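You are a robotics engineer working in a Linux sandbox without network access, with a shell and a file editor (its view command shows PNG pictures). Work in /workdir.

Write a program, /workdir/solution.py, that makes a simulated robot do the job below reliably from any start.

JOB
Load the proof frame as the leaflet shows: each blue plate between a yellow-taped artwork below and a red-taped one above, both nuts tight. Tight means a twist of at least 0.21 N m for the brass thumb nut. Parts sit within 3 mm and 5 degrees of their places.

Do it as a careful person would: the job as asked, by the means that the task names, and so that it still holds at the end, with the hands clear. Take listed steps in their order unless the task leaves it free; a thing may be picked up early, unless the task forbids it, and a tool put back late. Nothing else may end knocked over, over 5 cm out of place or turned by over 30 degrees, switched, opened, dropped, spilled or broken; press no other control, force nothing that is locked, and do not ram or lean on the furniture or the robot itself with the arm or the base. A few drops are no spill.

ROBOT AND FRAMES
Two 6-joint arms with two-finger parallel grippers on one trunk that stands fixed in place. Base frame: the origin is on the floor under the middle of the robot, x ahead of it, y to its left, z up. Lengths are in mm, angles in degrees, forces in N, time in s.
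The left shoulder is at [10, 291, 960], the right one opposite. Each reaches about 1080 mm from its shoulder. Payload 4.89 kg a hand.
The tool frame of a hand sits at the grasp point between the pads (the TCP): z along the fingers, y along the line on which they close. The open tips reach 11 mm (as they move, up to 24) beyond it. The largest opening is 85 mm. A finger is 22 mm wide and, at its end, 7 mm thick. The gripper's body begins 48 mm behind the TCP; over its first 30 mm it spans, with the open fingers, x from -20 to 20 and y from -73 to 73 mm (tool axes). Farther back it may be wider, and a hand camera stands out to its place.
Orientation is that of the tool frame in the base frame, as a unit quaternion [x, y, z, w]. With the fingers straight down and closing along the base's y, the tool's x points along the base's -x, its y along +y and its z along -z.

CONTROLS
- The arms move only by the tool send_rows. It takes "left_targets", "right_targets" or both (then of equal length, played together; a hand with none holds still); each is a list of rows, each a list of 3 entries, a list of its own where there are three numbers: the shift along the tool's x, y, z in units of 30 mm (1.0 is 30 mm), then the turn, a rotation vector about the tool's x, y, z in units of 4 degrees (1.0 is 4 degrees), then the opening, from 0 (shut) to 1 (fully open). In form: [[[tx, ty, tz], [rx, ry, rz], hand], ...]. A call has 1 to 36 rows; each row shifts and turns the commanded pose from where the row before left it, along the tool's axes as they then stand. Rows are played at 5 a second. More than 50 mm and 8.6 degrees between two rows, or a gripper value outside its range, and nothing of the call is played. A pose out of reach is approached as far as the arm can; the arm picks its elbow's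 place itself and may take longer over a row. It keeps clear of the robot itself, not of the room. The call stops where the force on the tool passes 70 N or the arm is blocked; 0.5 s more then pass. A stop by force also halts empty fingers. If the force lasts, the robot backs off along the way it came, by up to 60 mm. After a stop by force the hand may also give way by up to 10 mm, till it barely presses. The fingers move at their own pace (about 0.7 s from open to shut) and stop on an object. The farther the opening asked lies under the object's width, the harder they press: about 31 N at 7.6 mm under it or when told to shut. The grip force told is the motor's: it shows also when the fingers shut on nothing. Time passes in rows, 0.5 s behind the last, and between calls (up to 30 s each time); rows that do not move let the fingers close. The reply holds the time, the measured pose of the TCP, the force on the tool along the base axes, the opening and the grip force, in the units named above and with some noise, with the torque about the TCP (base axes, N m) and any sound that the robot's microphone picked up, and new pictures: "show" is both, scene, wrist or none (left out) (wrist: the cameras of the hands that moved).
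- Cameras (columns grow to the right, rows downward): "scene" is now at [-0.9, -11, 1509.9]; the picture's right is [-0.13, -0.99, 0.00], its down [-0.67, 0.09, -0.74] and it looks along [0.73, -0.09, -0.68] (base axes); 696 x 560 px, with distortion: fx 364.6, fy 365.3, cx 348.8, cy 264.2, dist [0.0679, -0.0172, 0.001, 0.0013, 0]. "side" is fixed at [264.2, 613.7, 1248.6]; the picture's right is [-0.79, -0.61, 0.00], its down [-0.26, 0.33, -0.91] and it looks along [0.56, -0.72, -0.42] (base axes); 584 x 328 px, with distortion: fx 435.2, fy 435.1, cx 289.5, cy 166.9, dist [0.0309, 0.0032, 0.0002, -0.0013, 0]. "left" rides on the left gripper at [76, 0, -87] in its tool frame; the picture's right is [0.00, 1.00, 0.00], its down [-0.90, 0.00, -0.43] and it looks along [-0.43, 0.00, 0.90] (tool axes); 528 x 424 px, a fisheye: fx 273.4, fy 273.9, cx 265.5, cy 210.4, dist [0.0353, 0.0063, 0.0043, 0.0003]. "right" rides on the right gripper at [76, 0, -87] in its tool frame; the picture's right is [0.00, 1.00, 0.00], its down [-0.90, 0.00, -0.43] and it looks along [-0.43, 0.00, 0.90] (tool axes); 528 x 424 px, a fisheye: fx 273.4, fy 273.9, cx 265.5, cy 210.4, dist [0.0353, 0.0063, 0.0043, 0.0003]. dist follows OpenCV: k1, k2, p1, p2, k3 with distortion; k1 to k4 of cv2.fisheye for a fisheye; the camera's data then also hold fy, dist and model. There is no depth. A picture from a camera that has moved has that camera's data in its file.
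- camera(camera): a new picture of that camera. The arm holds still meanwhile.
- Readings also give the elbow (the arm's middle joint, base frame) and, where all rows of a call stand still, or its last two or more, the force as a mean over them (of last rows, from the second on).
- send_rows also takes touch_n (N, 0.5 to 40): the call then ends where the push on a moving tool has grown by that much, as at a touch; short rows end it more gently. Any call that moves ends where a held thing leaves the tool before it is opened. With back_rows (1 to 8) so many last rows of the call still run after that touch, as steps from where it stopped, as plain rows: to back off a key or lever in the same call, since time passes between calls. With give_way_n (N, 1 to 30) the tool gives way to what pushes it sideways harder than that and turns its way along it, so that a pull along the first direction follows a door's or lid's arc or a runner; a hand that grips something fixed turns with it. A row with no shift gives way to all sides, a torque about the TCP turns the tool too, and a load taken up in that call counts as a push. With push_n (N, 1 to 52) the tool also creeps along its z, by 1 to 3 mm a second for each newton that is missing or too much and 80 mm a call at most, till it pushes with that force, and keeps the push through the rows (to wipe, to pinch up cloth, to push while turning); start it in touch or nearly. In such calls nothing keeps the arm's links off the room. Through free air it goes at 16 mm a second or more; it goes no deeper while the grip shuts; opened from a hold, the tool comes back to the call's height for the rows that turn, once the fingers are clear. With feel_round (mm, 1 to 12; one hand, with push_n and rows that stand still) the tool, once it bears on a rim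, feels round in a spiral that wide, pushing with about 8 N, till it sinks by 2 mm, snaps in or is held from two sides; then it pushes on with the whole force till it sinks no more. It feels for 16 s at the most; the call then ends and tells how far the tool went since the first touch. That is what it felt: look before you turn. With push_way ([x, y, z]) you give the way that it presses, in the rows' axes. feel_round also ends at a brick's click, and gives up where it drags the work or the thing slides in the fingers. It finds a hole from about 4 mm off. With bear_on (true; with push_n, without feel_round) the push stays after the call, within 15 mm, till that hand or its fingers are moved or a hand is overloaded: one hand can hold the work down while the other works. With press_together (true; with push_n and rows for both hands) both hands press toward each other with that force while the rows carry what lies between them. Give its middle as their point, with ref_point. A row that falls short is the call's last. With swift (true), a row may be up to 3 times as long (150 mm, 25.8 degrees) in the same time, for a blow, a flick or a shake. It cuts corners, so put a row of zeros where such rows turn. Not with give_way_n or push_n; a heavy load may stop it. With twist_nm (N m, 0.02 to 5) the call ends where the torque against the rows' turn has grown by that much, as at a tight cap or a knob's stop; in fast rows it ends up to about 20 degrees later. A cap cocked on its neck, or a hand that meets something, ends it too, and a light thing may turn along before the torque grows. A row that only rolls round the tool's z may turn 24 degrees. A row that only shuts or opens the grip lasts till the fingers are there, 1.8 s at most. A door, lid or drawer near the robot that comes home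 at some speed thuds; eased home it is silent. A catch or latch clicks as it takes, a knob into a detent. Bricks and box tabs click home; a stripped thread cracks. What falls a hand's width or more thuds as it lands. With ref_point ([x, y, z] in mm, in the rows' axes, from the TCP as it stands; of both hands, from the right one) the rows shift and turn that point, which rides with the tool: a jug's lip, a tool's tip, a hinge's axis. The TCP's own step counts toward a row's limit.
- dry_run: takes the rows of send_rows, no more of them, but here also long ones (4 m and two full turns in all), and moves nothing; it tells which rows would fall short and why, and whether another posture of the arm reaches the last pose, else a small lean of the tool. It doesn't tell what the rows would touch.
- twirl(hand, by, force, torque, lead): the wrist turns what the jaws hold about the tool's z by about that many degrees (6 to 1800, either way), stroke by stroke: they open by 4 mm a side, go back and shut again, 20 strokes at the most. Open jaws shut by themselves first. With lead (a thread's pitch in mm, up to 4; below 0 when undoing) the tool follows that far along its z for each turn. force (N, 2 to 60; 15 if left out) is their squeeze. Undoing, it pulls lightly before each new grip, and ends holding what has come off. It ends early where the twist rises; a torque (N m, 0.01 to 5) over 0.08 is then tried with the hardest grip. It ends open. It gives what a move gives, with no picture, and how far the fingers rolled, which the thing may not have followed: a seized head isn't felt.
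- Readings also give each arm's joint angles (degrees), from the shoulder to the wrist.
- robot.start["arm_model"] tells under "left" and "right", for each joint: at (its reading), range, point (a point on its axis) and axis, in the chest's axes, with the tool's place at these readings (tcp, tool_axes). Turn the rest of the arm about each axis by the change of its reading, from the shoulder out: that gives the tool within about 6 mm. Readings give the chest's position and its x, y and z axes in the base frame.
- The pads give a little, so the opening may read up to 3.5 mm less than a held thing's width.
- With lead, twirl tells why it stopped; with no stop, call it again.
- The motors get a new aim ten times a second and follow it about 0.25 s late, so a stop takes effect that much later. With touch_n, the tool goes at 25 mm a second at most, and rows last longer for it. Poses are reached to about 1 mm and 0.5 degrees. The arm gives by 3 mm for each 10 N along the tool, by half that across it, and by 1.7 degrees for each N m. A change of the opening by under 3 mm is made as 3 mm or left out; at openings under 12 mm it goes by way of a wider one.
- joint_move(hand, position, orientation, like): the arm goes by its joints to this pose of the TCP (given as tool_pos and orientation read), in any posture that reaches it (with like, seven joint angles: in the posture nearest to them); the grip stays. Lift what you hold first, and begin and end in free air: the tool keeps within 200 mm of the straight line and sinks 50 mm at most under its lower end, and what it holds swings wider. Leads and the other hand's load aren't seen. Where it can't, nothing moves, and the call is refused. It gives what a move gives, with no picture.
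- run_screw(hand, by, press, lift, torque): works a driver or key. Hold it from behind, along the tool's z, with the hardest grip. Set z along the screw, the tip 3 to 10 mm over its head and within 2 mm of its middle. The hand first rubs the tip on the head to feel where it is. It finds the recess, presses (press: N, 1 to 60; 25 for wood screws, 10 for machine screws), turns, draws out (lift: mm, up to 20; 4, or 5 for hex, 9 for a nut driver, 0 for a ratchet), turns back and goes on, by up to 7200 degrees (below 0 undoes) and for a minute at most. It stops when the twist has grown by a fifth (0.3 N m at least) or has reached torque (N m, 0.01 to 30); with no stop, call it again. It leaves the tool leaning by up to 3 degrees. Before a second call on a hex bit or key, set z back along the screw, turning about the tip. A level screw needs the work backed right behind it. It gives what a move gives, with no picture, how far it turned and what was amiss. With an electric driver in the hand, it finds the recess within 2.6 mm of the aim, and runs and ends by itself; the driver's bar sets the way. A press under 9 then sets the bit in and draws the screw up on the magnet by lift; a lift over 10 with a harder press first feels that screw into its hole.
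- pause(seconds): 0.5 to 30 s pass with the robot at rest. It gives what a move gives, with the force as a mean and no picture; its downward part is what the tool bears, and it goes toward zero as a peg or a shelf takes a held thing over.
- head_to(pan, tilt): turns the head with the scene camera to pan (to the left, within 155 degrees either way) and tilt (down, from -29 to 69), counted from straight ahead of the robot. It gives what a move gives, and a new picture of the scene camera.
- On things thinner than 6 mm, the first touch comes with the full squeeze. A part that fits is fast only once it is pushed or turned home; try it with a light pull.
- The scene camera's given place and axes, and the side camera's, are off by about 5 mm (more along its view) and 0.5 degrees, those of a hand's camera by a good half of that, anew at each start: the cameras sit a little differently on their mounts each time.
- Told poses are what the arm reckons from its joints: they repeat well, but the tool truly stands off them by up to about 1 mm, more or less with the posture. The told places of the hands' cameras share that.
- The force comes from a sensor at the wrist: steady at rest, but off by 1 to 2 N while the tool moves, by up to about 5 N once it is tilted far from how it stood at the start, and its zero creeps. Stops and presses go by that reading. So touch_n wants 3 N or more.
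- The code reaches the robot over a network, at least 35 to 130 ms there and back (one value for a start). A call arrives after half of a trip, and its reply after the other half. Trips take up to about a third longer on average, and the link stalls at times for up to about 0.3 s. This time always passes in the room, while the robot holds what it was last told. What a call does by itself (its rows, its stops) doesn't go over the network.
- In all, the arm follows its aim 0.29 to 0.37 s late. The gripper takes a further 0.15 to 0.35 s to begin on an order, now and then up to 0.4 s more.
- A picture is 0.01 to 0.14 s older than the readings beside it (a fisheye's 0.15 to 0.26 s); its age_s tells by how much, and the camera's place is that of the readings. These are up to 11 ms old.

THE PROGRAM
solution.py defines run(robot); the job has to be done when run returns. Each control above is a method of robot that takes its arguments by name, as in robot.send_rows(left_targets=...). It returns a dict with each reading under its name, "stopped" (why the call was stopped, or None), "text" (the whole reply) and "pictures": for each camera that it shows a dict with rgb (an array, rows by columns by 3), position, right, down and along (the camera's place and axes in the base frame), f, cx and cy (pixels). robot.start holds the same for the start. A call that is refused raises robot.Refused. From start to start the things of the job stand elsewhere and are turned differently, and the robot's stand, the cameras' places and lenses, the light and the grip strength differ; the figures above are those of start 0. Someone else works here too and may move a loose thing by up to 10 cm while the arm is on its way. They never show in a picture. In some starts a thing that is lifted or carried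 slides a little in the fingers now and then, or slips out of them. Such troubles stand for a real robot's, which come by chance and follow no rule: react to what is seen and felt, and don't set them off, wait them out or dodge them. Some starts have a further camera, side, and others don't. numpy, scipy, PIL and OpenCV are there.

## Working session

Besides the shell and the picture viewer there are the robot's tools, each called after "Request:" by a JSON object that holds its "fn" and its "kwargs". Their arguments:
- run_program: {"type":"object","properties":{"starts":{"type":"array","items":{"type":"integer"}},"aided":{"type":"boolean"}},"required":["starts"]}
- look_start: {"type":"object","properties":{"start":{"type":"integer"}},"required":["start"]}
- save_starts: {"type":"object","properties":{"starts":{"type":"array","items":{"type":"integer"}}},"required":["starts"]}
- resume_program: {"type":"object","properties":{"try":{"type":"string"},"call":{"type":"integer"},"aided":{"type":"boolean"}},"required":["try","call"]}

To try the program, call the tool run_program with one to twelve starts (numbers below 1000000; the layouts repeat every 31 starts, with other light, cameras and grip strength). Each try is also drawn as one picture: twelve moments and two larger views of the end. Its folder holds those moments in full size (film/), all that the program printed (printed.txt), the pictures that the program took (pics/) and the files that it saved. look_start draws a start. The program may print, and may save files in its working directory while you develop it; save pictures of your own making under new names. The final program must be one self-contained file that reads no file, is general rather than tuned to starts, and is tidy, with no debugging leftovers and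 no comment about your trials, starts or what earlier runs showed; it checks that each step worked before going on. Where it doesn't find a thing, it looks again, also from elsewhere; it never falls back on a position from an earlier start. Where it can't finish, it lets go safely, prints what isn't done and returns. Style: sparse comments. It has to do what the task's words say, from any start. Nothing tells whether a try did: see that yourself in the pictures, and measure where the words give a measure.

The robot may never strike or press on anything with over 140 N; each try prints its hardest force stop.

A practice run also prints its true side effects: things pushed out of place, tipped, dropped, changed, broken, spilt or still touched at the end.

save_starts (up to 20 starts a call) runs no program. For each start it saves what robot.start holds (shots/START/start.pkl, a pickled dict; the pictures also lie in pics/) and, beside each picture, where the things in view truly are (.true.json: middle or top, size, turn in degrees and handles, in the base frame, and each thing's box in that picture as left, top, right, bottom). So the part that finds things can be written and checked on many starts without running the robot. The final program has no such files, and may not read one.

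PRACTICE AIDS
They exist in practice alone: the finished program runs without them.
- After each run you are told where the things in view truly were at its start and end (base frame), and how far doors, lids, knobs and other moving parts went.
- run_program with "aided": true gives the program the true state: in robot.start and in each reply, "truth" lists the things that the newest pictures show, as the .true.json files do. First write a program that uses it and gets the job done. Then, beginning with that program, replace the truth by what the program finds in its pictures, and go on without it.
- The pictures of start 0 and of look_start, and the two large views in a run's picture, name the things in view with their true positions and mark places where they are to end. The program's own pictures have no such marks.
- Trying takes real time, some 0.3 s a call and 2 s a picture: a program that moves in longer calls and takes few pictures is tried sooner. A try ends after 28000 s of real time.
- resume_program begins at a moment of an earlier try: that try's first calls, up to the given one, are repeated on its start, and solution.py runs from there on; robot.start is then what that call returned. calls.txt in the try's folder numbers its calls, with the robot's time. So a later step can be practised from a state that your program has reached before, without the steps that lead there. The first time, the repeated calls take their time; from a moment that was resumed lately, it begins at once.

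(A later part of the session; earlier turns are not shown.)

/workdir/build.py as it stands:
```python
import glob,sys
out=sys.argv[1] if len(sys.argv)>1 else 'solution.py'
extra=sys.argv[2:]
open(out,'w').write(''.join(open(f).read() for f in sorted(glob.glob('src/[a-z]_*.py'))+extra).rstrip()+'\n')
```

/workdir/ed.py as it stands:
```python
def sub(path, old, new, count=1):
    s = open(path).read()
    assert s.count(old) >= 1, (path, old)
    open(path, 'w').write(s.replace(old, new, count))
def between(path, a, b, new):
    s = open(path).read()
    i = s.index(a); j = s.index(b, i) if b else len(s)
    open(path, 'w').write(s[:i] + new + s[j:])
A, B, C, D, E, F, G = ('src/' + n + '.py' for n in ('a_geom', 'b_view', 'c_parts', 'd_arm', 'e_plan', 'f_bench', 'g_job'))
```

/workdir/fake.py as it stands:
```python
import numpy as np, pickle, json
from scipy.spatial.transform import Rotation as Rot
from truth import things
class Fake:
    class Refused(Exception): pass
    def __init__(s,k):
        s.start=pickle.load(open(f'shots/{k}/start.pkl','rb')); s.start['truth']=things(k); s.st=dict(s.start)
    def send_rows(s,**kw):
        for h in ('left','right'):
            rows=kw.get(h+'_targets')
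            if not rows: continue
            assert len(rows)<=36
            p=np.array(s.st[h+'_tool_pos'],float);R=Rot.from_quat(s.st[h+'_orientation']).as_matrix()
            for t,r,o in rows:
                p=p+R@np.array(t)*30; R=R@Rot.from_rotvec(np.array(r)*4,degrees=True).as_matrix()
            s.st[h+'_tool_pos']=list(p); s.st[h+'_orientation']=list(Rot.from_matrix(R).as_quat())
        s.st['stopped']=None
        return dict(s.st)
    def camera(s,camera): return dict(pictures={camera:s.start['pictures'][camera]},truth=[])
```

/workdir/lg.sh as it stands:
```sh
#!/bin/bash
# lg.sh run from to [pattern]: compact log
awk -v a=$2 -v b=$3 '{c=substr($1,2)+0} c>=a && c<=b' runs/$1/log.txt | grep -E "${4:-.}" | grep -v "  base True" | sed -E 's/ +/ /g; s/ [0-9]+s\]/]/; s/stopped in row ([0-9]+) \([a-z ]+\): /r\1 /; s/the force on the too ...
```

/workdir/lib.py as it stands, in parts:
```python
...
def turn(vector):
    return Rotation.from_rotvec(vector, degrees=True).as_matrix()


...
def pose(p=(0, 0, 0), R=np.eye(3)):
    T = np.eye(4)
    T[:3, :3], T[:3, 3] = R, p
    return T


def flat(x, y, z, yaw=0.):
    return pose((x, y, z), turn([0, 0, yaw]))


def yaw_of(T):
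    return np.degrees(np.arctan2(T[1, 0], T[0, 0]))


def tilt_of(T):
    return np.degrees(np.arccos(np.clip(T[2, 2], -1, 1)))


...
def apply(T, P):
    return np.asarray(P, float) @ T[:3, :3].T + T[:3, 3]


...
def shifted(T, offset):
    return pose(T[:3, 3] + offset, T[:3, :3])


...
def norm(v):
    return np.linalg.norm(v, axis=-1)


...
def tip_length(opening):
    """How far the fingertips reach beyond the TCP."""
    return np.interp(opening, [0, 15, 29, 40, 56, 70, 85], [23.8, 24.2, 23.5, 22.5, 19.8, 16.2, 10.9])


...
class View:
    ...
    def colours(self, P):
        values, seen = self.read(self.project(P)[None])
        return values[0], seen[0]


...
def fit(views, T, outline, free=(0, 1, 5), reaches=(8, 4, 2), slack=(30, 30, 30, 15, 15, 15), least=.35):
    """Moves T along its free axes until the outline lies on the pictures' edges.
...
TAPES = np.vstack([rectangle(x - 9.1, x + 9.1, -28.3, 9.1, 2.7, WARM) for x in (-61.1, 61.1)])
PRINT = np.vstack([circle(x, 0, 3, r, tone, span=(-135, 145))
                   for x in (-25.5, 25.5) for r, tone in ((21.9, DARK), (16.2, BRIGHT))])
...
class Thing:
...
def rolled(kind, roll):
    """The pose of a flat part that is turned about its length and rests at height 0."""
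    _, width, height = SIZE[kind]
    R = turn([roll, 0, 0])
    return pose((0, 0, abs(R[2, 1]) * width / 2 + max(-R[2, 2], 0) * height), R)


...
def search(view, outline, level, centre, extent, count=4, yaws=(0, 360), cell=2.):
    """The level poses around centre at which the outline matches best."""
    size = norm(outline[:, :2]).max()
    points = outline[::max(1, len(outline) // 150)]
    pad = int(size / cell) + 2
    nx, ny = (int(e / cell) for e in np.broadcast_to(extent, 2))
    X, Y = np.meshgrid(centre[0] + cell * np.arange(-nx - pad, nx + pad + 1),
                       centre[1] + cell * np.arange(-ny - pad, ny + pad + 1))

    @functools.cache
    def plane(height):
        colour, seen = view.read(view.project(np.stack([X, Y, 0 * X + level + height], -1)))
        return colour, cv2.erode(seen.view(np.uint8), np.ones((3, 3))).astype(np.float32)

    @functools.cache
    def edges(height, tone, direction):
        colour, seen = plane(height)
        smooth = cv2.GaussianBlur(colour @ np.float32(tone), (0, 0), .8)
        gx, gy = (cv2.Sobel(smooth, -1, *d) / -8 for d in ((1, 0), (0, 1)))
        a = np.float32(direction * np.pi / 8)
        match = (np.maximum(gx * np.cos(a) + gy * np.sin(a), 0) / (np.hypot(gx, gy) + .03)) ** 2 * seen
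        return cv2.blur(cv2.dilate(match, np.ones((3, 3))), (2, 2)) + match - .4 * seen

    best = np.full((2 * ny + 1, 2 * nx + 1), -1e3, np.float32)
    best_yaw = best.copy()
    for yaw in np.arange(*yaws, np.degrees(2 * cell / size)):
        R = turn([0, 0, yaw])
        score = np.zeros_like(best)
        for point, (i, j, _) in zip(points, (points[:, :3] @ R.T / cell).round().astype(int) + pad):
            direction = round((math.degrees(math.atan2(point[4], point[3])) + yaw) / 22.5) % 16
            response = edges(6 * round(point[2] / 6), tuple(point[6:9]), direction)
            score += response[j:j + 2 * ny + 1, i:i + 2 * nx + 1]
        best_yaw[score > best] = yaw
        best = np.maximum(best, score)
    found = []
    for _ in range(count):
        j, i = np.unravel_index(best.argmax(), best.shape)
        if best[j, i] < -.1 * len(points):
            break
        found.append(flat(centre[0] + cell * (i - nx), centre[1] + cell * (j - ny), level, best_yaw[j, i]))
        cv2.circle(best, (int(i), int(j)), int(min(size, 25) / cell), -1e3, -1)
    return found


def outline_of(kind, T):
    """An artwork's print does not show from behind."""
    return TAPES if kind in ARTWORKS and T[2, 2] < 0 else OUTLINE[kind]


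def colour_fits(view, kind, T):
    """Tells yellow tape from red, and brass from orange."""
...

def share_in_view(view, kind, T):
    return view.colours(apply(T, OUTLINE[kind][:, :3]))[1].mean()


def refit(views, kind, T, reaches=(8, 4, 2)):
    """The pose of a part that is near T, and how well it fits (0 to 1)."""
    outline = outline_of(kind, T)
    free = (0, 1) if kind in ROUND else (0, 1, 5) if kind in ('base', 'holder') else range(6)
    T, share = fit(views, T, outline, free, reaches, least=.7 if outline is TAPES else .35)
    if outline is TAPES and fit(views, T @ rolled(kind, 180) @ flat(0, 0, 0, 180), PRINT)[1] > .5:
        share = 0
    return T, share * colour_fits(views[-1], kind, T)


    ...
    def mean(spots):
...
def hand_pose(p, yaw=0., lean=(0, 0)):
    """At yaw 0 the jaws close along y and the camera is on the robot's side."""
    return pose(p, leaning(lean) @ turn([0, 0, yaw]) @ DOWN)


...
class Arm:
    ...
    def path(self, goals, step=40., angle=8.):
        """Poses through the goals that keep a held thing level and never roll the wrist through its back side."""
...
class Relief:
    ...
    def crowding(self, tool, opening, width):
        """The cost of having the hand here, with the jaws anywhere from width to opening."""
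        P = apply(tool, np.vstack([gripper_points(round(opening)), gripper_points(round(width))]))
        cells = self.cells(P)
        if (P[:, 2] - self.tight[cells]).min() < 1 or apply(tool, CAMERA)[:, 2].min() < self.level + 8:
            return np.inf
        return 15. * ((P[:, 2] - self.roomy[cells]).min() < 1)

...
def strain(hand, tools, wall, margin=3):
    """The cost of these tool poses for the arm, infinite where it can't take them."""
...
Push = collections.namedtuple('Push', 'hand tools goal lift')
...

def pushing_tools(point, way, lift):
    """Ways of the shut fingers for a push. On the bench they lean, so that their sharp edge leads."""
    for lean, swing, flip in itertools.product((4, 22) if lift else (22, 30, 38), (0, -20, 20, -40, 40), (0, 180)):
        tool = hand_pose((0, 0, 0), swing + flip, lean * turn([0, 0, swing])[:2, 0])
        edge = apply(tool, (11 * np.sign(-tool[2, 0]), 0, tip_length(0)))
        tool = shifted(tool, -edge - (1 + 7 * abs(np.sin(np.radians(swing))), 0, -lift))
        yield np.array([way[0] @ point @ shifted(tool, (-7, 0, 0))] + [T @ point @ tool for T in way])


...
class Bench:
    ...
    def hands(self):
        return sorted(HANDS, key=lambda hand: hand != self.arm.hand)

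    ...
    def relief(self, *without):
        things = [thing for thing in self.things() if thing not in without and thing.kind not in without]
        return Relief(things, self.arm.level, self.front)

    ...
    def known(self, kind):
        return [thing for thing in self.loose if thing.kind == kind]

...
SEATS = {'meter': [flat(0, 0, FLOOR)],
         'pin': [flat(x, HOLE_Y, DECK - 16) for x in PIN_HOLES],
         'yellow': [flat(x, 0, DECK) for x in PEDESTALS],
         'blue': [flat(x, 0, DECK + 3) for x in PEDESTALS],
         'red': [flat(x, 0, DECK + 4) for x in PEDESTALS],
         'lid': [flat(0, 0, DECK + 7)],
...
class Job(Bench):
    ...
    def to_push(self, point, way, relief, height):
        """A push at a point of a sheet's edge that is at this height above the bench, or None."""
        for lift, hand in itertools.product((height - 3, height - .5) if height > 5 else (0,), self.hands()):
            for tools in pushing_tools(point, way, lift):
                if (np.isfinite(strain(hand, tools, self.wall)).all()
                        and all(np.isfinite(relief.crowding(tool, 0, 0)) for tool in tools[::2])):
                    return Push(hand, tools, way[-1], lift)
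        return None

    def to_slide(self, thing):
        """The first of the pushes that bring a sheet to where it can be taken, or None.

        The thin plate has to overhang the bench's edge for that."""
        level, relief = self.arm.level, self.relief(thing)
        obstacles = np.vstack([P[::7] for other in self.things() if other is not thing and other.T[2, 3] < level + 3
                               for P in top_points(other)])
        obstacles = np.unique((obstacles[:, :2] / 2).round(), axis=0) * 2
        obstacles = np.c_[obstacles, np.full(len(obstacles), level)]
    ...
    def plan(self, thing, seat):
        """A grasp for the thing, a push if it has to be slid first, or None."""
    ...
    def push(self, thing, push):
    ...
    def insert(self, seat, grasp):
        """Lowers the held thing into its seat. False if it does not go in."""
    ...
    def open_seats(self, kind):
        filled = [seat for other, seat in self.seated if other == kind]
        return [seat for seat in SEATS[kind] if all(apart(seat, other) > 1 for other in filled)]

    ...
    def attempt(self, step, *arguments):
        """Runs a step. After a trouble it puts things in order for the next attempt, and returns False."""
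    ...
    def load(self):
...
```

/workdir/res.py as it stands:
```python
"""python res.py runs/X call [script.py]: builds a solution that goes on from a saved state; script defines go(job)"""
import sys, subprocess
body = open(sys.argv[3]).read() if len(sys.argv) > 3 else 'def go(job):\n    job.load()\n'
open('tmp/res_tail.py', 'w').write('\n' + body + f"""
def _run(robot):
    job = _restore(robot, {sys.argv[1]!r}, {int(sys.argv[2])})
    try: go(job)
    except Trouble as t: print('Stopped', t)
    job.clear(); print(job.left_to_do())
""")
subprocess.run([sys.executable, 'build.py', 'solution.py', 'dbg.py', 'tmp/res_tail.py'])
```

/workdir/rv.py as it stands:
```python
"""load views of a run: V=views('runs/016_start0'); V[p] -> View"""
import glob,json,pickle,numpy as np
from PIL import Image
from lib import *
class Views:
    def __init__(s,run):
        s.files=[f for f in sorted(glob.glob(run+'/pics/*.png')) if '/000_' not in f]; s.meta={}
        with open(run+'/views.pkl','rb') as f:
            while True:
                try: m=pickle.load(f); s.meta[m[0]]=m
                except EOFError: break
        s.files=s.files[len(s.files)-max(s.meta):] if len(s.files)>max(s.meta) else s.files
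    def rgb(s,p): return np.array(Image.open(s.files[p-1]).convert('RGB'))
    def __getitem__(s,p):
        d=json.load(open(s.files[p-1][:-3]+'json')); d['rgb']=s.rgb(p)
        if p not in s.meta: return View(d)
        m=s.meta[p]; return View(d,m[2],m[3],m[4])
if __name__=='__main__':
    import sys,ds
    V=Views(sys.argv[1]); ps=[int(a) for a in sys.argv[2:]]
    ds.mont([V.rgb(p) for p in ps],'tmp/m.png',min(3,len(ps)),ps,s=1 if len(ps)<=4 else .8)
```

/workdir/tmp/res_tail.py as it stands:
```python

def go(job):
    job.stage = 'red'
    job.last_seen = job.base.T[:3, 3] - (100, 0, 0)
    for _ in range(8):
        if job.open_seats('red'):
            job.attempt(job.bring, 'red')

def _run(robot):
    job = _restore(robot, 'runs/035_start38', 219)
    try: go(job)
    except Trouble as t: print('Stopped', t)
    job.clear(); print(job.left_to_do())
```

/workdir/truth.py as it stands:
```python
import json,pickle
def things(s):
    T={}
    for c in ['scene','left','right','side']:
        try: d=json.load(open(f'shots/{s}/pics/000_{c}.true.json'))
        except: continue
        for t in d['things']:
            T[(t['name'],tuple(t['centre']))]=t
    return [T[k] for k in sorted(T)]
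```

View /workdir/tmp/m.png

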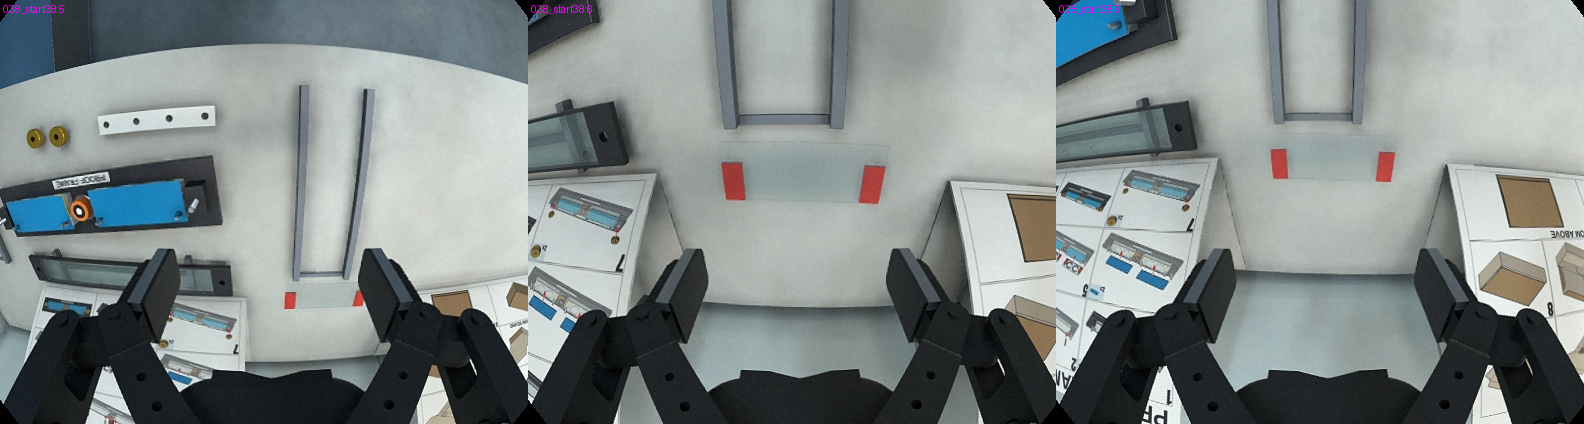

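```bash
cd /workdir && python build.py lib.py && cat > tmp/st.py <<'E'
import sys; sys.path.insert(0,'.')
from lib import *
import pickle
from fake import Fake
def restore(folder, call):
    with open(f'/workdir/runs/{folder}/states.pkl','rb') as f:
        st=pickle.load(f)
        while st['call']!=call: st=pickle.load(f)
    j=Job(Fake(0))
    for h,a in j.arms.items(): a.mount,a.level,a.asked=st['arms'][h]
    j.arm=j.arms[st['hand']]; j.base=Thing('base',st['base'])
    j.fixtures,j.loose=([Thing(*t) for t in st[k]] for k in ('fixtures','loose'))
    j.holder=[t for t in j.fixtures if t.kind=='holder'][0]
    j.seated,j.tight,j.wall,j.front=st['seated'],st['tight'],st['wall'],st['front']
    return j
E
cat > tmp/prof.py <<'E'
from st import *
import cProfile,pstats,time
np.set_printoptions(precision=1,suppress=True)
j=restore('038_start38',235); j.stage='red'
for t in j.known('red'): print(t.T[:3,3],yaw_of(t.T),tilt_of(t.T))
reds=[t for t in j.known('red') if t.T[0,3]>950]
j.loose.remove(max(reds,key=lambda t:t.T[0,3])); t=min(reds,key=lambda t:t.T[0,3])
pr=cProfile.Profile(); pr.enable(); g=j.plan(t,SEATS['red'][0]); pr.disable()
print(type(g)); pstats.Stats(pr).sort_stats('cumtime').print_stats(16)
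E
cd /workdir && PYTHONPATH=tmp timeout 500 python tmp/prof.py | cut -c1-150; cat > tmp/hue.py <<'E'
import sys; sys.path.insert(0,'.')
from rv import *
V=Views('runs/038_start38')
np.set_printoptions(precision=3,suppress=True)
T=flat(988.3,200.3,742.8,-91)@pose((0,0,3),turn([180,0,0]))
T=flat(988.3,200.3,745.8,-91)@pose((0,0,0),turn([180,0,0]))
for p in (5,6,7,9):
    v=V[p]
    print(p,[v.colours(apply(T,[(x,y,3) for x in range(-45,46,10)]))[0].mean(0) for y in (19,0,-38)])
E
python tmp/hue.py
```

```text
5 [array([0.897, 0.925, 0.924], dtype=float32), array([0.886, 0.919, 0.915], dtype=float32), array([1.01 , 1.012, 1.004], dtype=float32)]
6 [array([0.846, 0.877, 0.892], dtype=float32), array([0.787, 0.832, 0.852], dtype=float32), array([0.991, 0.988, 0.989], dtype=float32)]
7 [array([0.898, 0.926, 0.934], dtype=float32), array([0.834, 0.878, 0.888], dtype=float32), array([0.958, 0.965, 0.964], dtype=float32)]
9 [array([0.813, 0.849, 0.867], dtype=float32), array([0.808, 0.849, 0.861], dtype=float32), array([0.965, 0.968, 0.967], dtype=float32)]Traceback (most recent call last):
  File "/workdir/tmp/prof.py", line 1, in <module>
    from st import *
  File "/workdir/tmp/st.py", line 2, in <module>
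    from lib import *
  File "/workdir/lib.py", line 10, in <module>
    import cv2
ModuleNotFoundError: No module named 'cv2'
```

```bash
cd /workdir && timeout 560 python tmp/prof.py | cut -c1-150
```

```text
[ 805.4 -486.   754.2] -89.93559827104015 0.2206209422439975
[1007.5  199.9  745.7] 88.9439796068177 179.90785363064782
[988.3 200.3 745.8] -91.05783645149849 179.90589963479673
<class 'lib.Push'>
         1460643 function calls (1460635 primitive calls) in 3.448 seconds

   Ordered by: cumulative time
   List reduced from 254 to 16 due to restriction <16>

   ncalls  tottime  percall  cumtime  percall filename:lineno(function)
        1    0.003    0.003    3.448    3.448 /workdir/lib.py:1652(plan)
        1    0.012    0.012    2.335    2.335 /workdir/lib.py:1616(to_slide)
     1770    0.025    0.000    1.069    0.001 /workdir/lib.py:1123(slides)
     5136    0.330    0.000    0.994    0.000 /workdir/lib.py:1106(give)
        3    0.001    0.000    0.766    0.255 /workdir/lib.py:1503(best_grasp)
       55    0.005    0.000    0.758    0.014 /workdir/lib.py:1607(to_push)
        1    0.002    0.002    0.719    0.719 /workdir/lib.py:1570(to_rest)
        7    0.000    0.000    0.689    0.098 /workdir/lib.py:1194(relief)
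        7    0.099    0.014    0.688    0.098 /workdir/lib.py:901(__init__)
     1872    0.051    0.000    0.621    0.000 /workdir/lib.py:954(strain)
     3744    0.107    0.000    0.552    0.000 /workdir/lib.py:694(spare_reach)
       33    0.003    0.000    0.539    0.016 /workdir/lib.py:983(grasps)
       33    0.106    0.003    0.523    0.016 /workdir/lib.py:1017(edge_grasps)
    37737    0.400    0.000    0.400    0.000 {method 'reduce' of 'numpy.ufunc' objects}
      256    0.098    0.000    0.397    0.002 /workdir/lib.py:868(top_points)
        1    0.001    0.001    0.387    0.387 /workdir/lib.py:1542(to_seat)
```

```bash
cd /workdir && sed -i 's/^j.loose.remove(max(reds,key=lambda t:t.T\[0,3\])); /pass; /' tmp/prof.py && timeout 560 python tmp/prof.py | cut -c1-150
```

```text
[ 805.4 -486.   754.2] -89.93559827104015 0.2206209422439975
[1007.5  199.9  745.7] 88.9439796068177 179.90785363064782
[988.3 200.3 745.8] -91.05783645149849 179.90589963479673
<class 'NoneType'>
         338092938 function calls (338092930 primitive calls) in 337.609 seconds

   Ordered by: cumulative time
   List reduced from 253 to 16 due to restriction <16>

   ncalls  tottime  percall  cumtime  percall filename:lineno(function)
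        1    0.020    0.020  337.609  337.609 /workdir/lib.py:1652(plan)
        1    0.779    0.779  336.322  336.322 /workdir/lib.py:1616(to_slide)
    12739    1.743    0.000  310.442    0.024 /workdir/lib.py:1607(to_push)
   734151   19.774    0.000  232.908    0.000 /workdir/lib.py:954(strain)
  1468302   37.520    0.000  206.392    0.000 /workdir/lib.py:694(spare_reach)
   759024   27.279    0.000   66.510    0.000 /workdir/lib.py:1136(pushing_tools)
  2939256    2.641    0.000   21.360    0.000 /workdir/lib.py:78(norm)
    35346    0.507    0.000   20.178    0.001 /workdir/lib.py:1123(slides)
   101834    6.279    0.000   18.689    0.000 /workdir/lib.py:1106(give)
   734145    3.250    0.000   15.912    0.000 /workdir/lib.py:679(hand_pose)
  2301366   15.113    0.000   15.113    0.000 /workdir/lib.py:27(turn)
  7060091   15.060    0.000   15.060    0.000 {method 'reduce' of 'numpy.ufunc' objects}
```

```bash
cd /workdir && cat > tmp/p3.py <<'E'
import sys; sys.path.insert(0,'.')
from ed import *
between(E, 'def pushing_tools', None, '''@functools.cache
def pushers(lift):
    """Poses of the shut fingers at a point that they push. On the bench they lean, so that their sharp edge leads."""
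    tools = []
    for lean, swing, flip in itertools.product((4, 22) if lift else (22, 30, 38), (0, -20, 20, -40, 40), (0, 180)):
        tool = hand_pose((0, 0, 0), swing + flip, lean * turn([0, 0, swing])[:2, 0])
        edge = apply(tool, (11 * np.sign(-tool[2, 0]), 0, tip_length(0)))
        tools.append(shifted(tool, -edge - (1 + 7 * abs(np.sin(np.radians(swing))), 0, -lift)))
    return np.array(tools)
''')
between(G, "        for lift, hand in itertools.product((height - 3", "    def to_slide", '''        points = np.array([way[0] @ point @ pose((-7, 0, 0))] + [T @ point for T in way])
        for lift, hand in itertools.product((height - 3, height - .5) if height > 5 else (0,), self.hands()):
            options = points @ pushers(lift)[:, None]
            for tools in options[np.isfinite(strain(hand, options, self.wall)).all(1)]:
                if all(np.isfinite(relief.crowding(tool, 0, 0)) for tool in tools[::2]):
                    return Push(hand, tools, way[-1], lift)
        return None

''')
sub(C, '''    if outline is TAPES and fit(views, T @ rolled(kind, 180) @ flat(0, 0, 0, 180), PRINT)[1] > .5:
        share = 0
    return T, share * colour_fits(views[-1], kind, T)
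''', '''    return T, share * (colour_fits(views[-1], kind, T) and (outline is not TAPES or shows_back(views[-1], kind, T)))
''')
sub(C, '''def share_in_view''', '''def shows_back(view, kind, T):
    """Whether an artwork shows no print, and has its clear margin on this side of the tapes."""
    margin, middle, beyond = (view.colours(apply(T, [(x, y, 3) for x in range(-45, 46, 10)]))[0] for y in (19, -10, -38))
    printed = fit([view], T @ rolled(kind, 180) @ flat(0, 0, 0, 180), PRINT)[1] > .5
    return not printed and norm(margin - middle).sum() < norm(beyond - middle).sum()


def share_in_view''')
sub(C, '''    found = []
    for T, share in sorted((refit''', '''    starts += [T @ flat(0, -19, 0, 180) for T in starts if outline_of(kind, T) is TAPES]
    found = []
    for T, share in sorted((refit''')
E
python tmp/p3.py && python build.py lib.py && timeout 560 python tmp/prof.py | cut -c1-150
```

```text
[ 805.4 -486.   754.2] -89.93559827104015 0.2206209422439975
[1007.5  199.9  745.7] 88.9439796068177 179.90785363064782
[988.3 200.3 745.8] -91.05783645149849 179.90589963479673
<class 'NoneType'>
         23069732 function calls (23069724 primitive calls) in 45.705 seconds

   Ordered by: cumulative time
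   List reduced from 253 to 16 due to restriction <16>

   ncalls  tottime  percall  cumtime  percall filename:lineno(function)
        1    0.018    0.018   45.705   45.705 /workdir/lib.py:1661(plan)
        1    0.444    0.444   44.443   44.443 /workdir/lib.py:1625(to_slide)
    35346    0.496    0.000   19.925    0.001 /workdir/lib.py:1129(slides)
    12739    0.865    0.000   19.282    0.002 /workdir/lib.py:1615(to_push)
   101834    6.191    0.000   18.461    0.000 /workdir/lib.py:1112(give)
    24885    0.974    0.000   11.948    0.000 /workdir/lib.py:960(strain)
    49770    2.394    0.000   10.642    0.000 /workdir/lib.py:700(spare_reach)
   676697    6.880    0.000    6.880    0.000 {method 'reduce' of 'numpy.ufunc' objects}
    23721    0.020    0.000    6.252    0.000 {built-in method builtins.all}
    56633    0.084    0.000    6.182    0.000 /workdir/lib.py:1621(<genexpr>)
    35444    1.491    0.000    6.098    0.000 /workdir/lib.py:920(crowding)
   104386    0.057    0.000    4.311    0.000 {method 'max' of 'numpy.ndarray' objects}
      602    0.042    0.000    4.188    0.007 /workdir/lib.py:989(grasps)
      599    0.005    0.000    4.148    0.007 /workdir/lib.py:1604(cost_to_take)
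```

```bash
cd /workdir && cat > tmp/go_red.py <<'E'
def go(job):
    job.stage = 'red'
    job.last_seen = job.base.T[:3, 3] - (100, 0, 0)
    for _ in range(5):
        if len(job.open_seats('red')) > 1:
            job.attempt(job.bring, 'red')
E
python res.py runs/035_start38 219 tmp/go_red.py
```

```text
(no output)
```

Request:
{"fn": "resume_program", "kwargs": {"try": "035_start38", "call": 219}}

```text
start 38: the program ran to its end; ended at 587 s after 54 calls; force stops 0; side effects: none; picture: runs/039_start38/film.png
truly, at the start (base frame, mm): proof frame base middle [814.0, -168.0, 771.0], turned -86.0 degrees; yellow-taped lower artwork middle [733.0, 172.0, 755.0], turned -90.0 degrees; red-taped upper artwork middle [959.0, 202.0, 751.0], turned -91.0 degrees; small blue test plate middle [805.0, 185.0, 754.0], turned -90.0 degrees; register pin middle [700.0, 27.0, 757.0], turned -90.0 degrees; register pin middle [700.0, -18.0, 757.0], turned -90.0 degrees; yellow-taped lower artwork middle [906.0, -469.0, 755.0], turned -93.0 degrees; red-taped upper artwork middle [805.0, -485.0, 755.0], turned -90.0 degrees; small blue test plate middle [727.0, -499.0, 754.0], turned -92.0 degrees; register pin middle [700.0, -63.0, 757.0], turned -90.0 degrees; register pin middle [700.0, -108.0, 757.0], turned -90.0 degrees; orange light meter middle [683.0, -338.0, 750.0], turned 155.0 degrees; clear pressure lid middle [940.0, -150.0, 758.0], turned -90.0 degrees; brass thumb nut middle [704.0, -245.0, 747.0], turned -107.0 degrees; brass thumb nut middle [707.0, -196.0, 747.0], turned -86.0 degrees
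truly, at the end (base frame, mm): proof frame base middle [814.0, -168.0, 771.0], turned -86.0 degrees; yellow-taped lower artwork middle [807.0, -74.0, 770.0], turned -86.0 degrees; red-taped upper artwork middle [807.0, -74.0, 774.0], turned -85.0 degrees; small blue test plate middle [806.0, -73.0, 772.0], turned -86.0 degrees; register pin middle [818.0, -12.0, 770.0], turned -115.0 degrees; register pin middle [827.0, -134.0, 770.0], turned -41.0 degrees; yellow-taped lower artwork middle [821.0, -263.0, 770.0], turned -86.0 degrees; red-taped upper artwork middle [805.0, -485.0, 755.0], turned -90.0 degrees; small blue test plate middle [821.0, -263.0, 772.0], turned -86.0 degrees; register pin middle [832.0, -201.0, 770.0], turned -131.0 degrees; register pin middle [841.0, -323.0, 770.0], turned -55.0 degrees; orange light meter middle [814.0, -169.0, 763.0], turned 70.0 degrees; clear pressure lid middle [940.0, -150.0, 758.0], turned -90.0 degrees; brass thumb nut middle [704.0, -245.0, 747.0], turned -107.0 degrees; brass thumb nut middle [707.0, -196.0, 747.0], turned -86.0 degrees; red mesh tin middle [755.0, 690.0, 749.0], turned -90.0 degrees
['1 x red-taped artwork', '1 x lid', '2 x thumb nut', 'tightening 2 x thumb nut']
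```

```bash
cd /workdir && W=230 ./lg.sh 039_start38 0 999 | grep -v " nut " | head -70
```

```text
[221 p2] == bring red
[221 p2] SWEEP ('red',)
[223 p3] find red ['[ 805.2 -485.9 754.4] y-90 t0.2 s0.93']
[223 p3] refit red [ 805.2 -486 754.3] y-90 t0.2 d [ 1.2 -0.6 0.4] [-0.1 0.1 -0.1] 0.93
[227 p5] find red ['[988 200 746.2] y-91.8 t179.3 s0.95']
[227 p5] PUSH red [988 200 746.2] y-91.8 t179.3 -> left [1001.9 118.9 766.7] y-52 l[-18.5 23.6] goal [977.3 260.5 740.6] y-66.2 t0.0
[229 p6] refit red [988.2 200.4 746 ] y-91 t179.4 d [-0.4 -0.2 0.2] [ 0.1 -0.2 -0.9] 1.0
[229 p6] PUSH red [988.2 200.4 746 ] y-91 t179.4 -> left [1003.3 119.4 766.7] y-51 l[-18.9 23.3] goal [976.5 260.7 740.6] y-65.4 t0.0
[233 p6] {'touch_n': 3} [1003.8, 119.7, 765.9] F [-0.4, 2.2, 0] op 0 r8 touch
[238 p7] refit red [976.5 260.7 743.6] y-65.4 t180 d [0 0 0] [0 0 0] 0.0
[238 p7] find red ['[979.7 238 745.6] y-81.7 t179.5 s1.00']
[238 p7] refit red [979.7 238 745.6] y-81.7 t179.5 d [ 0 0 0] [0 0 0] 1.0
[238 p7] plan red [979.7 238 745.6] y-81.7 t179.5 -> left c91 [974.5 273.3 762.4] y98 l[-6.5 44.5] o70 hold[-35.6 0.1 -17 ] goal [909 184.5 754.6] y-90.2 t0 end [909.2 220.1 737.7] y-91 l[ 1.3 135.3]
[242 p7] {'touch_n': 3} [974.7, 270.8, 759] F [-1.3, 2.5, 1.8] op 70.6 r9 touch
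[247 p8] took red op 56.2 hold [-35.4 0.1 -17.1]
[247 p8] SET ASIDE
[250 p8] {'touch_n': 4} [908.8, 149.6, 839] F [-1, 3.2, 1.9] op 56.2 r28 touch
[252 p8] == bring red
[252 p8] plan red [909 184.5 754.6] y-90.2 t0 -> left c13 [909 184.5 771.4] y-90 l[0 0] o70 hold[ 0 0 16.8] goal [806.4 -73.6 773.6] y-85.9 t0 end [806.4 -73.6 790.4] y-86 l[0 0]
[255 p9] refit red [910.6 185.4 760.4] y-81 t14.2 d [-0.9 1.6 5.8] [ 7.1 12.3 8.3] 0.0
[255 p9] find red ['[911.7 213.1 754.5] y-99.9 t0.3 s1.00', '[892.9 216.5 759.7] y-99.9 t179.5 s1.00']
[255 p9] refit red [911.7 213.1 754.5] y-99.9 t0.3 d [0 0 0] [0 0 0] 1.0
[255 p9] plan red [911.7 213.1 754.5] y-99.9 t0.3 -> left c38 [906.6 184 768.7] y80 l[0.3 2 ] o70 hold[29.6 0 14.1] goal [806.4 -73.6 773.6] y-85.9 t0 end [ 808.6 -103.2 787.7] y94 l[0.1 1.8]
[263 p10] refit red [911.7 214 784.7] y-100.4 t0.1 d [-0.8 0.2 0.1] [0 0.3 -0.5] 0.9
[263 p10] refit red [911.7 214 784.7] y-100.4 t0.1 d [-0.8 0.2 0.1] [0 0.3 -0.5] 0.9
[263 p10] took red op 56.2 hold [31 0.1 13.7]
[267 p11] refit red [806.9 -73.5 808 ] y-86 t0.1 d [ 0.1 0 0 ] [ 0.1 -0.1 0 ] 0.9
[267 p11] refit red [806.9 -73.5 808 ] y-86 t0.1 d [ 0 0 0] [ 0.1 -0.1 0 ] 0.9
[269 p11] {'touch_n': 4.5} [809.4, -104.2, 791.9] F [0.4, 0.2, 1.8] op 56.2 r16 touch
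[269 p11] insert True err [-0.3 0.4 4.7] [-0.1 0.1 0.4]
[272 p12] refit red [806.6 -73.6 773.8] y-85.5 t0.2 d [ 0.3 0 0.2] [0 0.2 0.3] 0.95
[272 p12] lies_right red True [ 0.3 0 0.2]
[273 p12] end 196 cpu 40
```

```bash
cd /workdir && cat > tmp/p4.py <<'E'
import sys; sys.path.insert(0,'.')
from ed import *
sub(C, '''    printed = fit([view], T @ rolled(kind, 180) @ flat(0, 0, 0, 180), PRINT)[1] > .5
''', '''    printed = any(fit([view], T @ twin @ rolled(kind, 180), PRINT)[1] > .5 for twin in (flat(0, 0, 0, 180), pose((0, -19, 0))))
''')
E
python tmp/p4.py; for r in 6 14 15 2 4 12 13; do echo "--- $r"; W=150 ./lg.sh 034_start$r 0 9999 "INJECTED|TROUBLE|== " | uniq -f 2 | tail -60 | awk '/INJECTED/{n=0} {if(n<3)print; n++}' | tail -8; done
```

```text
--- 6
[242 p56] TROUBLE dropped
[246 p57] == bring blue
[300 p67] INJECTED DROP red [ 866.5 -311.9 831.1]
[300 p67] TROUBLE dropped
[304 p68] == bring red
[359 p79] INJECTED DROP lid [ 868.5 -228.9 827.9]
[359 p79] TROUBLE dropped
[363 p80] == bring lid
--- 14
[258 p60] TROUBLE dropped
[262 p61] == bring blue
[296 p67] INJECTED DROP red [837 -78.1 836 ]
[296 p67] TROUBLE dropped
[300 p68] == bring red
[354 p80] INJECTED DROP lid [ 832.3 -173.7 830 ]
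[354 p80] TROUBLE dropped
[358 p81] == bring lid
--- 15
[277 p64] TROUBLE dropped
[281 p65] == bring red
[323 p72] INJECTED DROP red [909.4 146 811.9]
[323 p72] TROUBLE dropped
[327 p73] == bring red
[389 p83] INJECTED DROP lid [ 816.8 -276.7 831.1]
[389 p83] TROUBLE dropped
[393 p84] == bring lid
--- 2
[54 p20] == bring pin
[123 p36] == bring yellow
[177 p46] INJECTED DROP blue [ 750.5 -356.4 832.7]
[177 p46] TROUBLE dropped
[181 p47] == bring blue
[236 p57] INJECTED DROP red [834.3 -39.3 834.7]
[236 p57] TROUBLE dropped
[240 p58] == bring red
--- 4
[34 p16] == bring meter
[54 p20] == bring pin
[123 p36] == bring yellow
[137 p38] INJECTED DROP yellow [ 821.9 -232.4 836.6]
[137 p38] TROUBLE dropped
[141 p39] == bring yellow
--- 12
[34 p16] == bring meter
[48 p18] TROUBLE the right arm r20 the held thing left the tool
[52 p19] == bring meter
[358 p90] INJECTED DROP yellow [838 -69.4 827.3]
[358 p90] TROUBLE dropped
[362 p91] == bring yellow
--- 13
[54 p20] == bring pin
[122 p36] == bring yellow
[136 p38] INJECTED DROP yellow [ 837.3 -272.2 837.4]
[136 p38] TROUBLE dropped
[140 p39] == bring yellow
[245 p58] INJECTED DROP yellow [739.2 107.9 828.1]
[245 p58] TROUBLE dropped
[249 p59] == bring yellow
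```

```bash
cd /workdir && cat > tmp/go_one.py <<'E'
def go(job):
    job.stage = next(kind for kind in SEATS if job.open_seats(kind))
    job.last_seen = job.arm.T[:3, 3]
    count = len(job.open_seats(job.stage))
    for _ in range(6):
        if len(job.open_seats(job.stage)) == count:
            job.attempt(job.bring, job.stage)
E
python res.py runs/034_start6 363 tmp/go_one.py
```

```text
(no output)
```

Request:
{"fn": "resume_program", "kwargs": {"try": "034_start6", "call": 363}}

```text
start 6: the program ran to its end; ended at 1002 s after 71 calls; force stops 0; side effects: none; picture: runs/040_start6/film.png
truly, at the start (base frame, mm): proof frame base middle [868.0, -230.0, 771.0], turned -91.0 degrees; yellow-taped lower artwork middle [744.0, 150.0, 755.0], turned -95.0 degrees; red-taped upper artwork middle [955.0, 135.0, 755.0], turned -90.0 degrees; small blue test plate middle [845.0, 75.0, 752.0], turned -95.0 degrees; register pin middle [750.0, -23.0, 757.0], turned -90.0 degrees; register pin middle [750.0, -68.0, 757.0], turned -90.0 degrees; yellow-taped lower artwork middle [955.0, -535.0, 755.0], turned -90.0 degrees; red-taped upper artwork middle [880.0, -555.0, 755.0], turned -92.0 degrees; small blue test plate middle [740.0, -551.0, 754.0], turned -92.0 degrees; register pin middle [750.0, -113.0, 757.0], turned -90.0 degrees; register pin middle [750.0, -158.0, 757.0], turned -90.0 degrees; orange light meter middle [769.0, -235.0, 750.0], turned -79.0 degrees; clear pressure lid middle [990.0, -200.0, 758.0], turned -90.0 degrees; brass thumb nut middle [772.0, -300.0, 747.0], turned 63.0 degrees; brass thumb nut middle [725.0, -380.0, 747.0], turned 154.0 degrees
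truly, at the end (base frame, mm): proof frame base middle [868.0, -230.0, 771.0], turned -91.0 degrees; yellow-taped lower artwork middle [868.0, -135.0, 770.0], turned -91.0 degrees; red-taped upper artwork middle [868.0, -134.0, 774.0], turned -91.0 degrees; small blue test plate middle [868.0, -134.0, 772.0], turned -90.0 degrees; register pin middle [885.0, -74.0, 770.0], turned -166.0 degrees; register pin middle [884.0, -196.0, 770.0], turned -46.0 degrees; yellow-taped lower artwork middle [866.0, -324.0, 770.0], turned -91.0 degrees; red-taped upper artwork middle [866.0, -324.0, 774.0], turned -91.0 degrees; small blue test plate middle [866.0, -324.0, 772.0], turned -91.0 degrees; register pin middle [883.0, -264.0, 770.0], turned -136.0 degrees; register pin middle [881.0, -386.0, 770.0], turned -61.0 degrees; orange light meter middle [868.0, -230.0, 763.0], turned 11.0 degrees; clear pressure lid middle [926.0, -222.0, 754.0], turned -90.0 degrees; brass thumb nut middle [772.0, -300.0, 747.0], turned 63.0 degrees; brass thumb nut middle [725.0, -380.0, 747.0], turned 154.0 degrees
Trying again: there is no way to take the lid
Trying again: there is no way to take the lid
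Trying again: there is no way to take the lid
Trying again: there is no way to take the lid
Trying again: there is no way to take the lid
Trying again: there is no way to take the lid
['1 x lid', '2 x thumb nut', 'tightening 2 x thumb nut']
```

```bash
cd /workdir && W=230 ./lg.sh 040_start6 0 999 | grep -v " nut " | head -50; python res.py runs/034_start14 358 tmp/go_one.py
```

```text
[365 p2] == bring lid
[365 p2] SWEEP ('lid',)
[367 p3] find lid ['[ 945.4 -218.8 745.8] y90 t55.5 s0.80']
[369 p4] find lid ['[ 916.5 -179.8 734.3] y90.4 t61.4 s0.81', '[ 914.6 -208.6 737.2] y94.1 t61.4 s0.78', '[ 941 -217.7 752 ] y93.2 t55.6 s0.78', '[ 917.3 -239.2 732 ] y91.5 t61.2 s0.71']
[371 p5] find lid ['[ 939.2 -198.6 695 ] y95.5 t60.2 s0.72', '[ 940.9 -220.8 751.9] y91.2 t55.5 s0.72', '[ 943.9 -243.3 685.9] y95.3 t60.3 s0.71']
[373 p6] find lid ['[ 924.8 -222 747.7] y90 t18.8 s0.87', '[ 926.9 -192.1 742.4] y88.8 t18.6 s0.82', '[ 929.1 -176.4 745.3] y88.9 t56.4 s0.81', '[ 925.7 -246.8 745.4] y89.2 t18.6 s0.74']
[373 p6] NO PLAN
[381 p10] refit lid [ 924.9 -222 748.9] y89.9 t19.3 d [0 0.3 1.2] [ 0.5 0 -0.1] 0.73
[381 p10] NO PLAN
[381 p10] TROUBLE there is no way to take the lid
[381 p10] RECOVER
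[383 p11] find lid ['[ 949.9 -216.7 736.5] y89.9 t64.3 s0.85', '[ 924.7 -222.9 748.7] y90.1 t19.6 s0.79', '[ 949.3 -269.3 737.6] y89.7 t64.2 s0.78', '[779.2 32.7 794.6] y179.4 t43 s0.77', '[743.2 32 795.2] y-178.9 t42.9 s0.73', '[
[383 p11] refit lid [ 924.7 -222.9 748.7] y-89.9 t19.5 d [ 0.9 -0.2 -0.2] [-0.2 0.3 0.3] 0.79
[383 p11] == bring lid
[383 p11] NO PLAN
[391 p15] refit lid [ 924.8 -222 749.8] y89.9 t19.5 d [1 0.2 1 ] [0 0.4 -0.3] 0.74
[391 p15] NO PLAN
[391 p15] TROUBLE there is no way to take the lid
[391 p15] RECOVER
[393 p16] find lid ['[ 952.8 -228.8 731.3] y89 t64.1 s0.85', '[ 951.1 -266.6 734.9] y89.2 t64 s0.79', '[ 925 -222.7 748.8] y90.1 t19.6 s0.79', '[772.2 31.3 795.6] y-178.9 t42.9 s0.76', '[743.3 30.2 796.5] y-178 t42.9 s0.72', '[ 92
[393 p16] refit lid [ 925 -222.6 748.8] y-89.9 t19.6 d [ 0.7 0.5 -0.8] [-0.1 0.2 0.3] 0.79
[393 p16] == bring lid
[393 p16] NO PLAN
[401 p20] refit lid [ 924.8 -221.9 749.1] y89.9 t19.4 d [0.8 0.3 0.1] [-0.2 0.1 -0.3] 0.73
[401 p20] NO PLAN
[401 p20] TROUBLE there is no way to take the lid
[401 p20] RECOVER
[403 p21] find lid ['[ 951.8 -225.7 734 ] y89.9 t64.1 s0.83', '[ 925.1 -222.6 749.1] y90.1 t19.5 s0.79', '[ 950.8 -272.8 735.9] y89.8 t64 s0.78', '[770.9 31.5 795.9] y-179.9 t42.9 s0.76', '[746.4 32.1 795.4] y-179.3 t42.8 s0.73', 
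[403 p21] refit lid [ 925.1 -222.6 749.1] y-89.9 t19.5 d [0.6 0.3 0.1] [-0.1 0.2 0.3] 0.79
[403 p21] == bring lid
[403 p21] NO PLAN
[411 p25] refit lid [ 924.8 -222.2 749.4] y89.9 t19.5 d [0.3 0.4 0.2] [ 0 0.2 -0.2] 0.74
[411 p25] NO PLAN
[411 p25] TROUBLE there is no way to take the lid
[411 p25] RECOVER
[413 p26] find lid ['[ 951.8 -232.9 733.7] y90.7 t64.1 s0.85', '[ 951.6 -267.8 733.9] y90.2 t64.1 s0.79', '[ 925 -221.9 749 ] y90.1 t19.5 s0.78', '[772.6 30.9 796.5] y-178.6 t42.7 s0.75', '[740.3 29.8 797.4] y-178.4 t42.7 s0.72', 
[413 p26] refit lid [ 925 -222 749] y-89.9 t19.5 d [-0.2 0.3 -0.3] [0.1 0 0.2] 0.78
[413 p26] == bring lid
[413 p26] NO PLAN
[421 p30] refit lid [ 924.8 -222.2 749.4] y89.9 t19.4 d [-0.3 0.3 0.3] [-0.1 0 -0.1] 0.74
[421 p30] NO PLAN
[421 p30] TROUBLE there is no way to take the lid
[421 p30] RECOVER
[423 p31] find lid ['[ 950.8 -218.2 736.2] y90.1 t63.9 s0.85', '[ 925.1 -222.2 749 ] y90.1 t19.4 s0.79', '[781 33.3 794.4] y179.6 t42.9 s0.77', '[744.7 31.7 795.7] y-178.6 t42.9 s0.73', '[ 937.2 -217.5 730.2] y88.7 t61.9 s0.68', '
[423 p31] refit lid [ 925.1 -222.2 749 ] y-89.9 t19.4 d [0 0.4 -0.2] [0 0 0.1] 0.8
[423 p31] == bring lid
[423 p31] NO PLAN
[431 p35] refit lid [ 924.9 -222.1 749 ] y89.9 t19.3 d [ 0.1 0.2 -0.1] [-0.1 0.1 -0.2] 0.74
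[431 p35] NO PLAN
[431 p35] TROUBLE there is no way to take the lid
```

Request:
{"fn": "resume_program", "kwargs": {"try": "034_start14", "call": 358}}

```text
start 14: the program ran to its end; ended at 971 s after 83 calls; force stops 0; side effects: none; picture: runs/041_start14/film.png
truly, at the start (base frame, mm): proof frame base middle [832.0, -174.0, 771.0], turned -93.0 degrees; yellow-taped lower artwork middle [671.0, 116.0, 755.0], turned -83.0 degrees; red-taped upper artwork middle [905.0, 135.0, 755.0], turned -90.0 degrees; small blue test plate middle [824.0, 150.0, 754.0], turned -89.0 degrees; register pin middle [700.0, -23.0, 757.0], turned -90.0 degrees; register pin middle [700.0, -68.0, 757.0], turned -90.0 degrees; yellow-taped lower artwork middle [880.0, -557.0, 755.0], turned -89.0 degrees; red-taped upper artwork middle [805.0, -535.0, 755.0], turned -90.0 degrees; small blue test plate middle [667.0, -511.0, 754.0], turned -95.0 degrees; register pin middle [700.0, -113.0, 757.0], turned -90.0 degrees; register pin middle [700.0, -158.0, 757.0], turned -90.0 degrees; orange light meter middle [656.0, -182.0, 750.0], turned -22.0 degrees; clear pressure lid middle [940.0, -200.0, 758.0], turned -90.0 degrees; brass thumb nut middle [739.0, -322.0, 747.0], turned 17.0 degrees; brass thumb nut middle [682.0, -390.0, 747.0], turned 136.0 degrees
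truly, at the end (base frame, mm): proof frame base middle [832.0, -174.0, 771.0], turned -93.0 degrees; yellow-taped lower artwork middle [837.0, -80.0, 770.0], turned -93.0 degrees; red-taped upper artwork middle [836.0, -80.0, 774.0], turned -93.0 degrees; small blue test plate middle [837.0, -80.0, 772.0], turned -93.0 degrees; register pin middle [856.0, -19.0, 770.0], turned -138.0 degrees; register pin middle [850.0, -141.0, 770.0], turned -48.0 degrees; yellow-taped lower artwork middle [828.0, -269.0, 770.0], turned -93.0 degrees; red-taped upper artwork middle [827.0, -269.0, 774.0], turned -93.0 degrees; small blue test plate middle [827.0, -269.0, 772.0], turned -93.0 degrees; register pin middle [846.0, -209.0, 770.0], turned -138.0 degrees; register pin middle [840.0, -331.0, 770.0], turned -66.0 degrees; orange light meter middle [832.0, -174.0, 763.0], turned 66.0 degrees; clear pressure lid middle [832.0, -175.0, 780.0], turned -93.0 degrees; brass thumb nut middle [739.0, -321.0, 747.0], turned 17.0 degrees; brass thumb nut middle [682.0, -390.0, 747.0], turned 136.0 degrees; red mesh tin middle [755.0, 640.0, 749.0], turned -90.0 degrees
Trying again: the grip missed the lid
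['2 x thumb nut', 'tightening 2 x thumb nut']
```

```bash
cd /workdir && W=230 ./lg.sh 041_start14 0 999 | grep -v " nut " | head -50; python res.py runs/034_start15 393 tmp/go_one.py
```

```text
[360 p2] == bring lid
[360 p2] SWEEP ('lid',)
[362 p3] find lid ['[865.9 81.4 753.4] y-173.8 t36.5 s0.67', '[708.8 72.4 762.1] y-0.7 t36.5 s0.64']
[364 p4] find lid ['[1089.5 -210.5 718.7] y83.4 t10.1 s0.64']
[368 p6] find lid ['[ 887 -183.5 752.1] y90.1 t72.9 s0.78']
[373 p8] find lid ['[856.9 190.5 708.5] y-0.8 t57.3 s0.96', '[776.3 190.9 707.7] y0.6 t57.3 s0.84', '[809.3 190.9 707.9] y0.4 t57.3 s0.82']
[379 p11] find lid ['[778.1 123.8 680.5] y1.5 t14.1 s0.85', '[ 873.6 -179.5 758.4] y87.4 t46.8 s0.80', '[ 665.2 -235.9 660.2] y90.6 t58.7 s0.71', '[ 872.3 -234.1 738.8] y87.5 t42.6 s0.70', '[ 874.1 -156.3 767.7] y87.4 t48.7 s0.70'
[379 p11] plan lid [ 873.6 -179.5 758.4] y87.4 t46.8 -> right c94 [ 876.5 -179.7 794.8] y87 l[0 0] o53 hold[-0.1 26.1 4 ] goal [ 925.9 -200.1 753.8] y90 t0 end [ 899.8 -200.2 757.8] y90 l[-90 -0.3]
[388 p15] refit lid [ 873.8 -178.4 758.8] y87.4 t46.8 d [1.2 1 1.1] [ 0.1 -0.1 0.1] 0.74
[388 p15] plan lid [ 873.8 -178.4 758.8] y87.4 t46.8 -> right c88 [ 876.7 -178.5 795.2] y87 l[0 0] o53 hold[0 26.1 4 ] goal [ 925.9 -200.1 752.7] y90 t0 end [ 899.8 -200.2 756.7] y90 l[-90 -0.1]
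[396 p16] took lid op 8.2 hold [ 0.3 26.1 4 ]
[396 p16] SET ASIDE
[398 p16] {'touch_n': 4} [935.3, -200.2, 806] F [0.3, 1.1, 1] op 8.2 r20 touch
[401 p16] == bring lid
[401 p16] plan lid [ 925.9 -200.1 752.7] y90 t0 -> right c13 [ 925.9 -200.1 771.5] y-90 l[0 0] o70 hold[ 0 0 18.8] goal [ 831.9 -174.3 774.7] y-92.9 t0 end [ 831.9 -174.3 793.5] y87 l[0 0]
[405 p18] refit lid [ 927.8 -206.3 752.9] y91.4 t6 d [-6.1 -1.9 0.2] [-4.7 -3.7 1.2] 0.07
[405 p18] find lid ['[ 944.2 -224.2 757.9] y89.9 t55.9 s0.76', '[ 940.2 -204.2 761.6] y89.9 t3.1 s0.73', '[ 940.3 -186.3 761.5] y89.9 t3.1 s0.68', '[ 944.3 -168.7 757.7] y89.9 t55.9 s0.68', '[ 962.1 -182.8 665.4] y89.5 t52.4 s0.60
[405 p18] refit lid [ 944.3 -222 757.6] y90 t55.5 d [ 2.1 0.3 -0.2] [ 0.4 -0.2 -0.1] 0.71
[405 p18] plan lid [ 944.3 -222 757.6] y90 t55.5 -> right c75 [ 941 -222 784.2] y-90 l[0 0] o47 hold[ 0 -19.4 4 ] goal [ 925.9 -200.1 752.7] y-90 t0 end [ 906.5 -200.1 756.7] y90 l[-90 0.1]
[410 p18] TROUBLE the grip missed the lid
[410 p18] RECOVER
[414 p19] find lid ['[ 937.3 -201.1 752.4] y88.3 t0.2 s0.93', '[ 939.4 -188.9 753 ] y88.2 t49.5 s0.79', '[ 937.2 -228.5 750.9] y88.4 t0.8 s0.74', '[ 939.2 -162.4 751.1] y88.2 t0.7 s0.72', '[ 937.7 -246.9 753 ] y88.4 t49.6 s0.70', 
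[414 p19] == bring lid
[414 p19] plan lid [ 937.3 -201.1 752.4] y88.3 t0.2 -> right c8 [ 937.3 -201.2 768.2] y-92 l[0 0] o70 hold[ 0 0 15.8] goal [ 832.2 -174.6 774.7] y-92.9 t0 end [ 832.2 -174.6 790.5] y87 l[0 -0.2]
[418 p21] refit lid [ 937 -200.6 752.9] y88.3 t0.4 d [0.6 0.4 0.4] [ 0.4 0.1 0 ] 0.93
[418 p21] plan lid [ 937.1 -200.5 752.7] y-91.7 t0 -> right c8 [ 937.1 -200.5 768.5] y88 l[0 0] o70 hold[ 0 0 15.8] goal [ 832.3 -174.2 774.7] y-92.9 t0 end [ 832.3 -174.2 790.5] y87 l[0 0]
[425 p22] took lid op 56.1 hold [ 0.3 0 15.7]
[429 p23] base False [ 832.3 -174.2 738.7] y-92.9 t0.0
[436 p24] {'touch_n': 4.5} [831.9, -175.2, 790.7] F [0.3, -0.3, -1.2] op 56.1 r16 touch
[436 p24] insert True err [ 0.7 -0.3 0.3] [ 0 -0.2 0.1]
[440 p25] lies_right lid True [ 0.5 0.1 -0.4]
[441 p25] end 336 cpu 113
```

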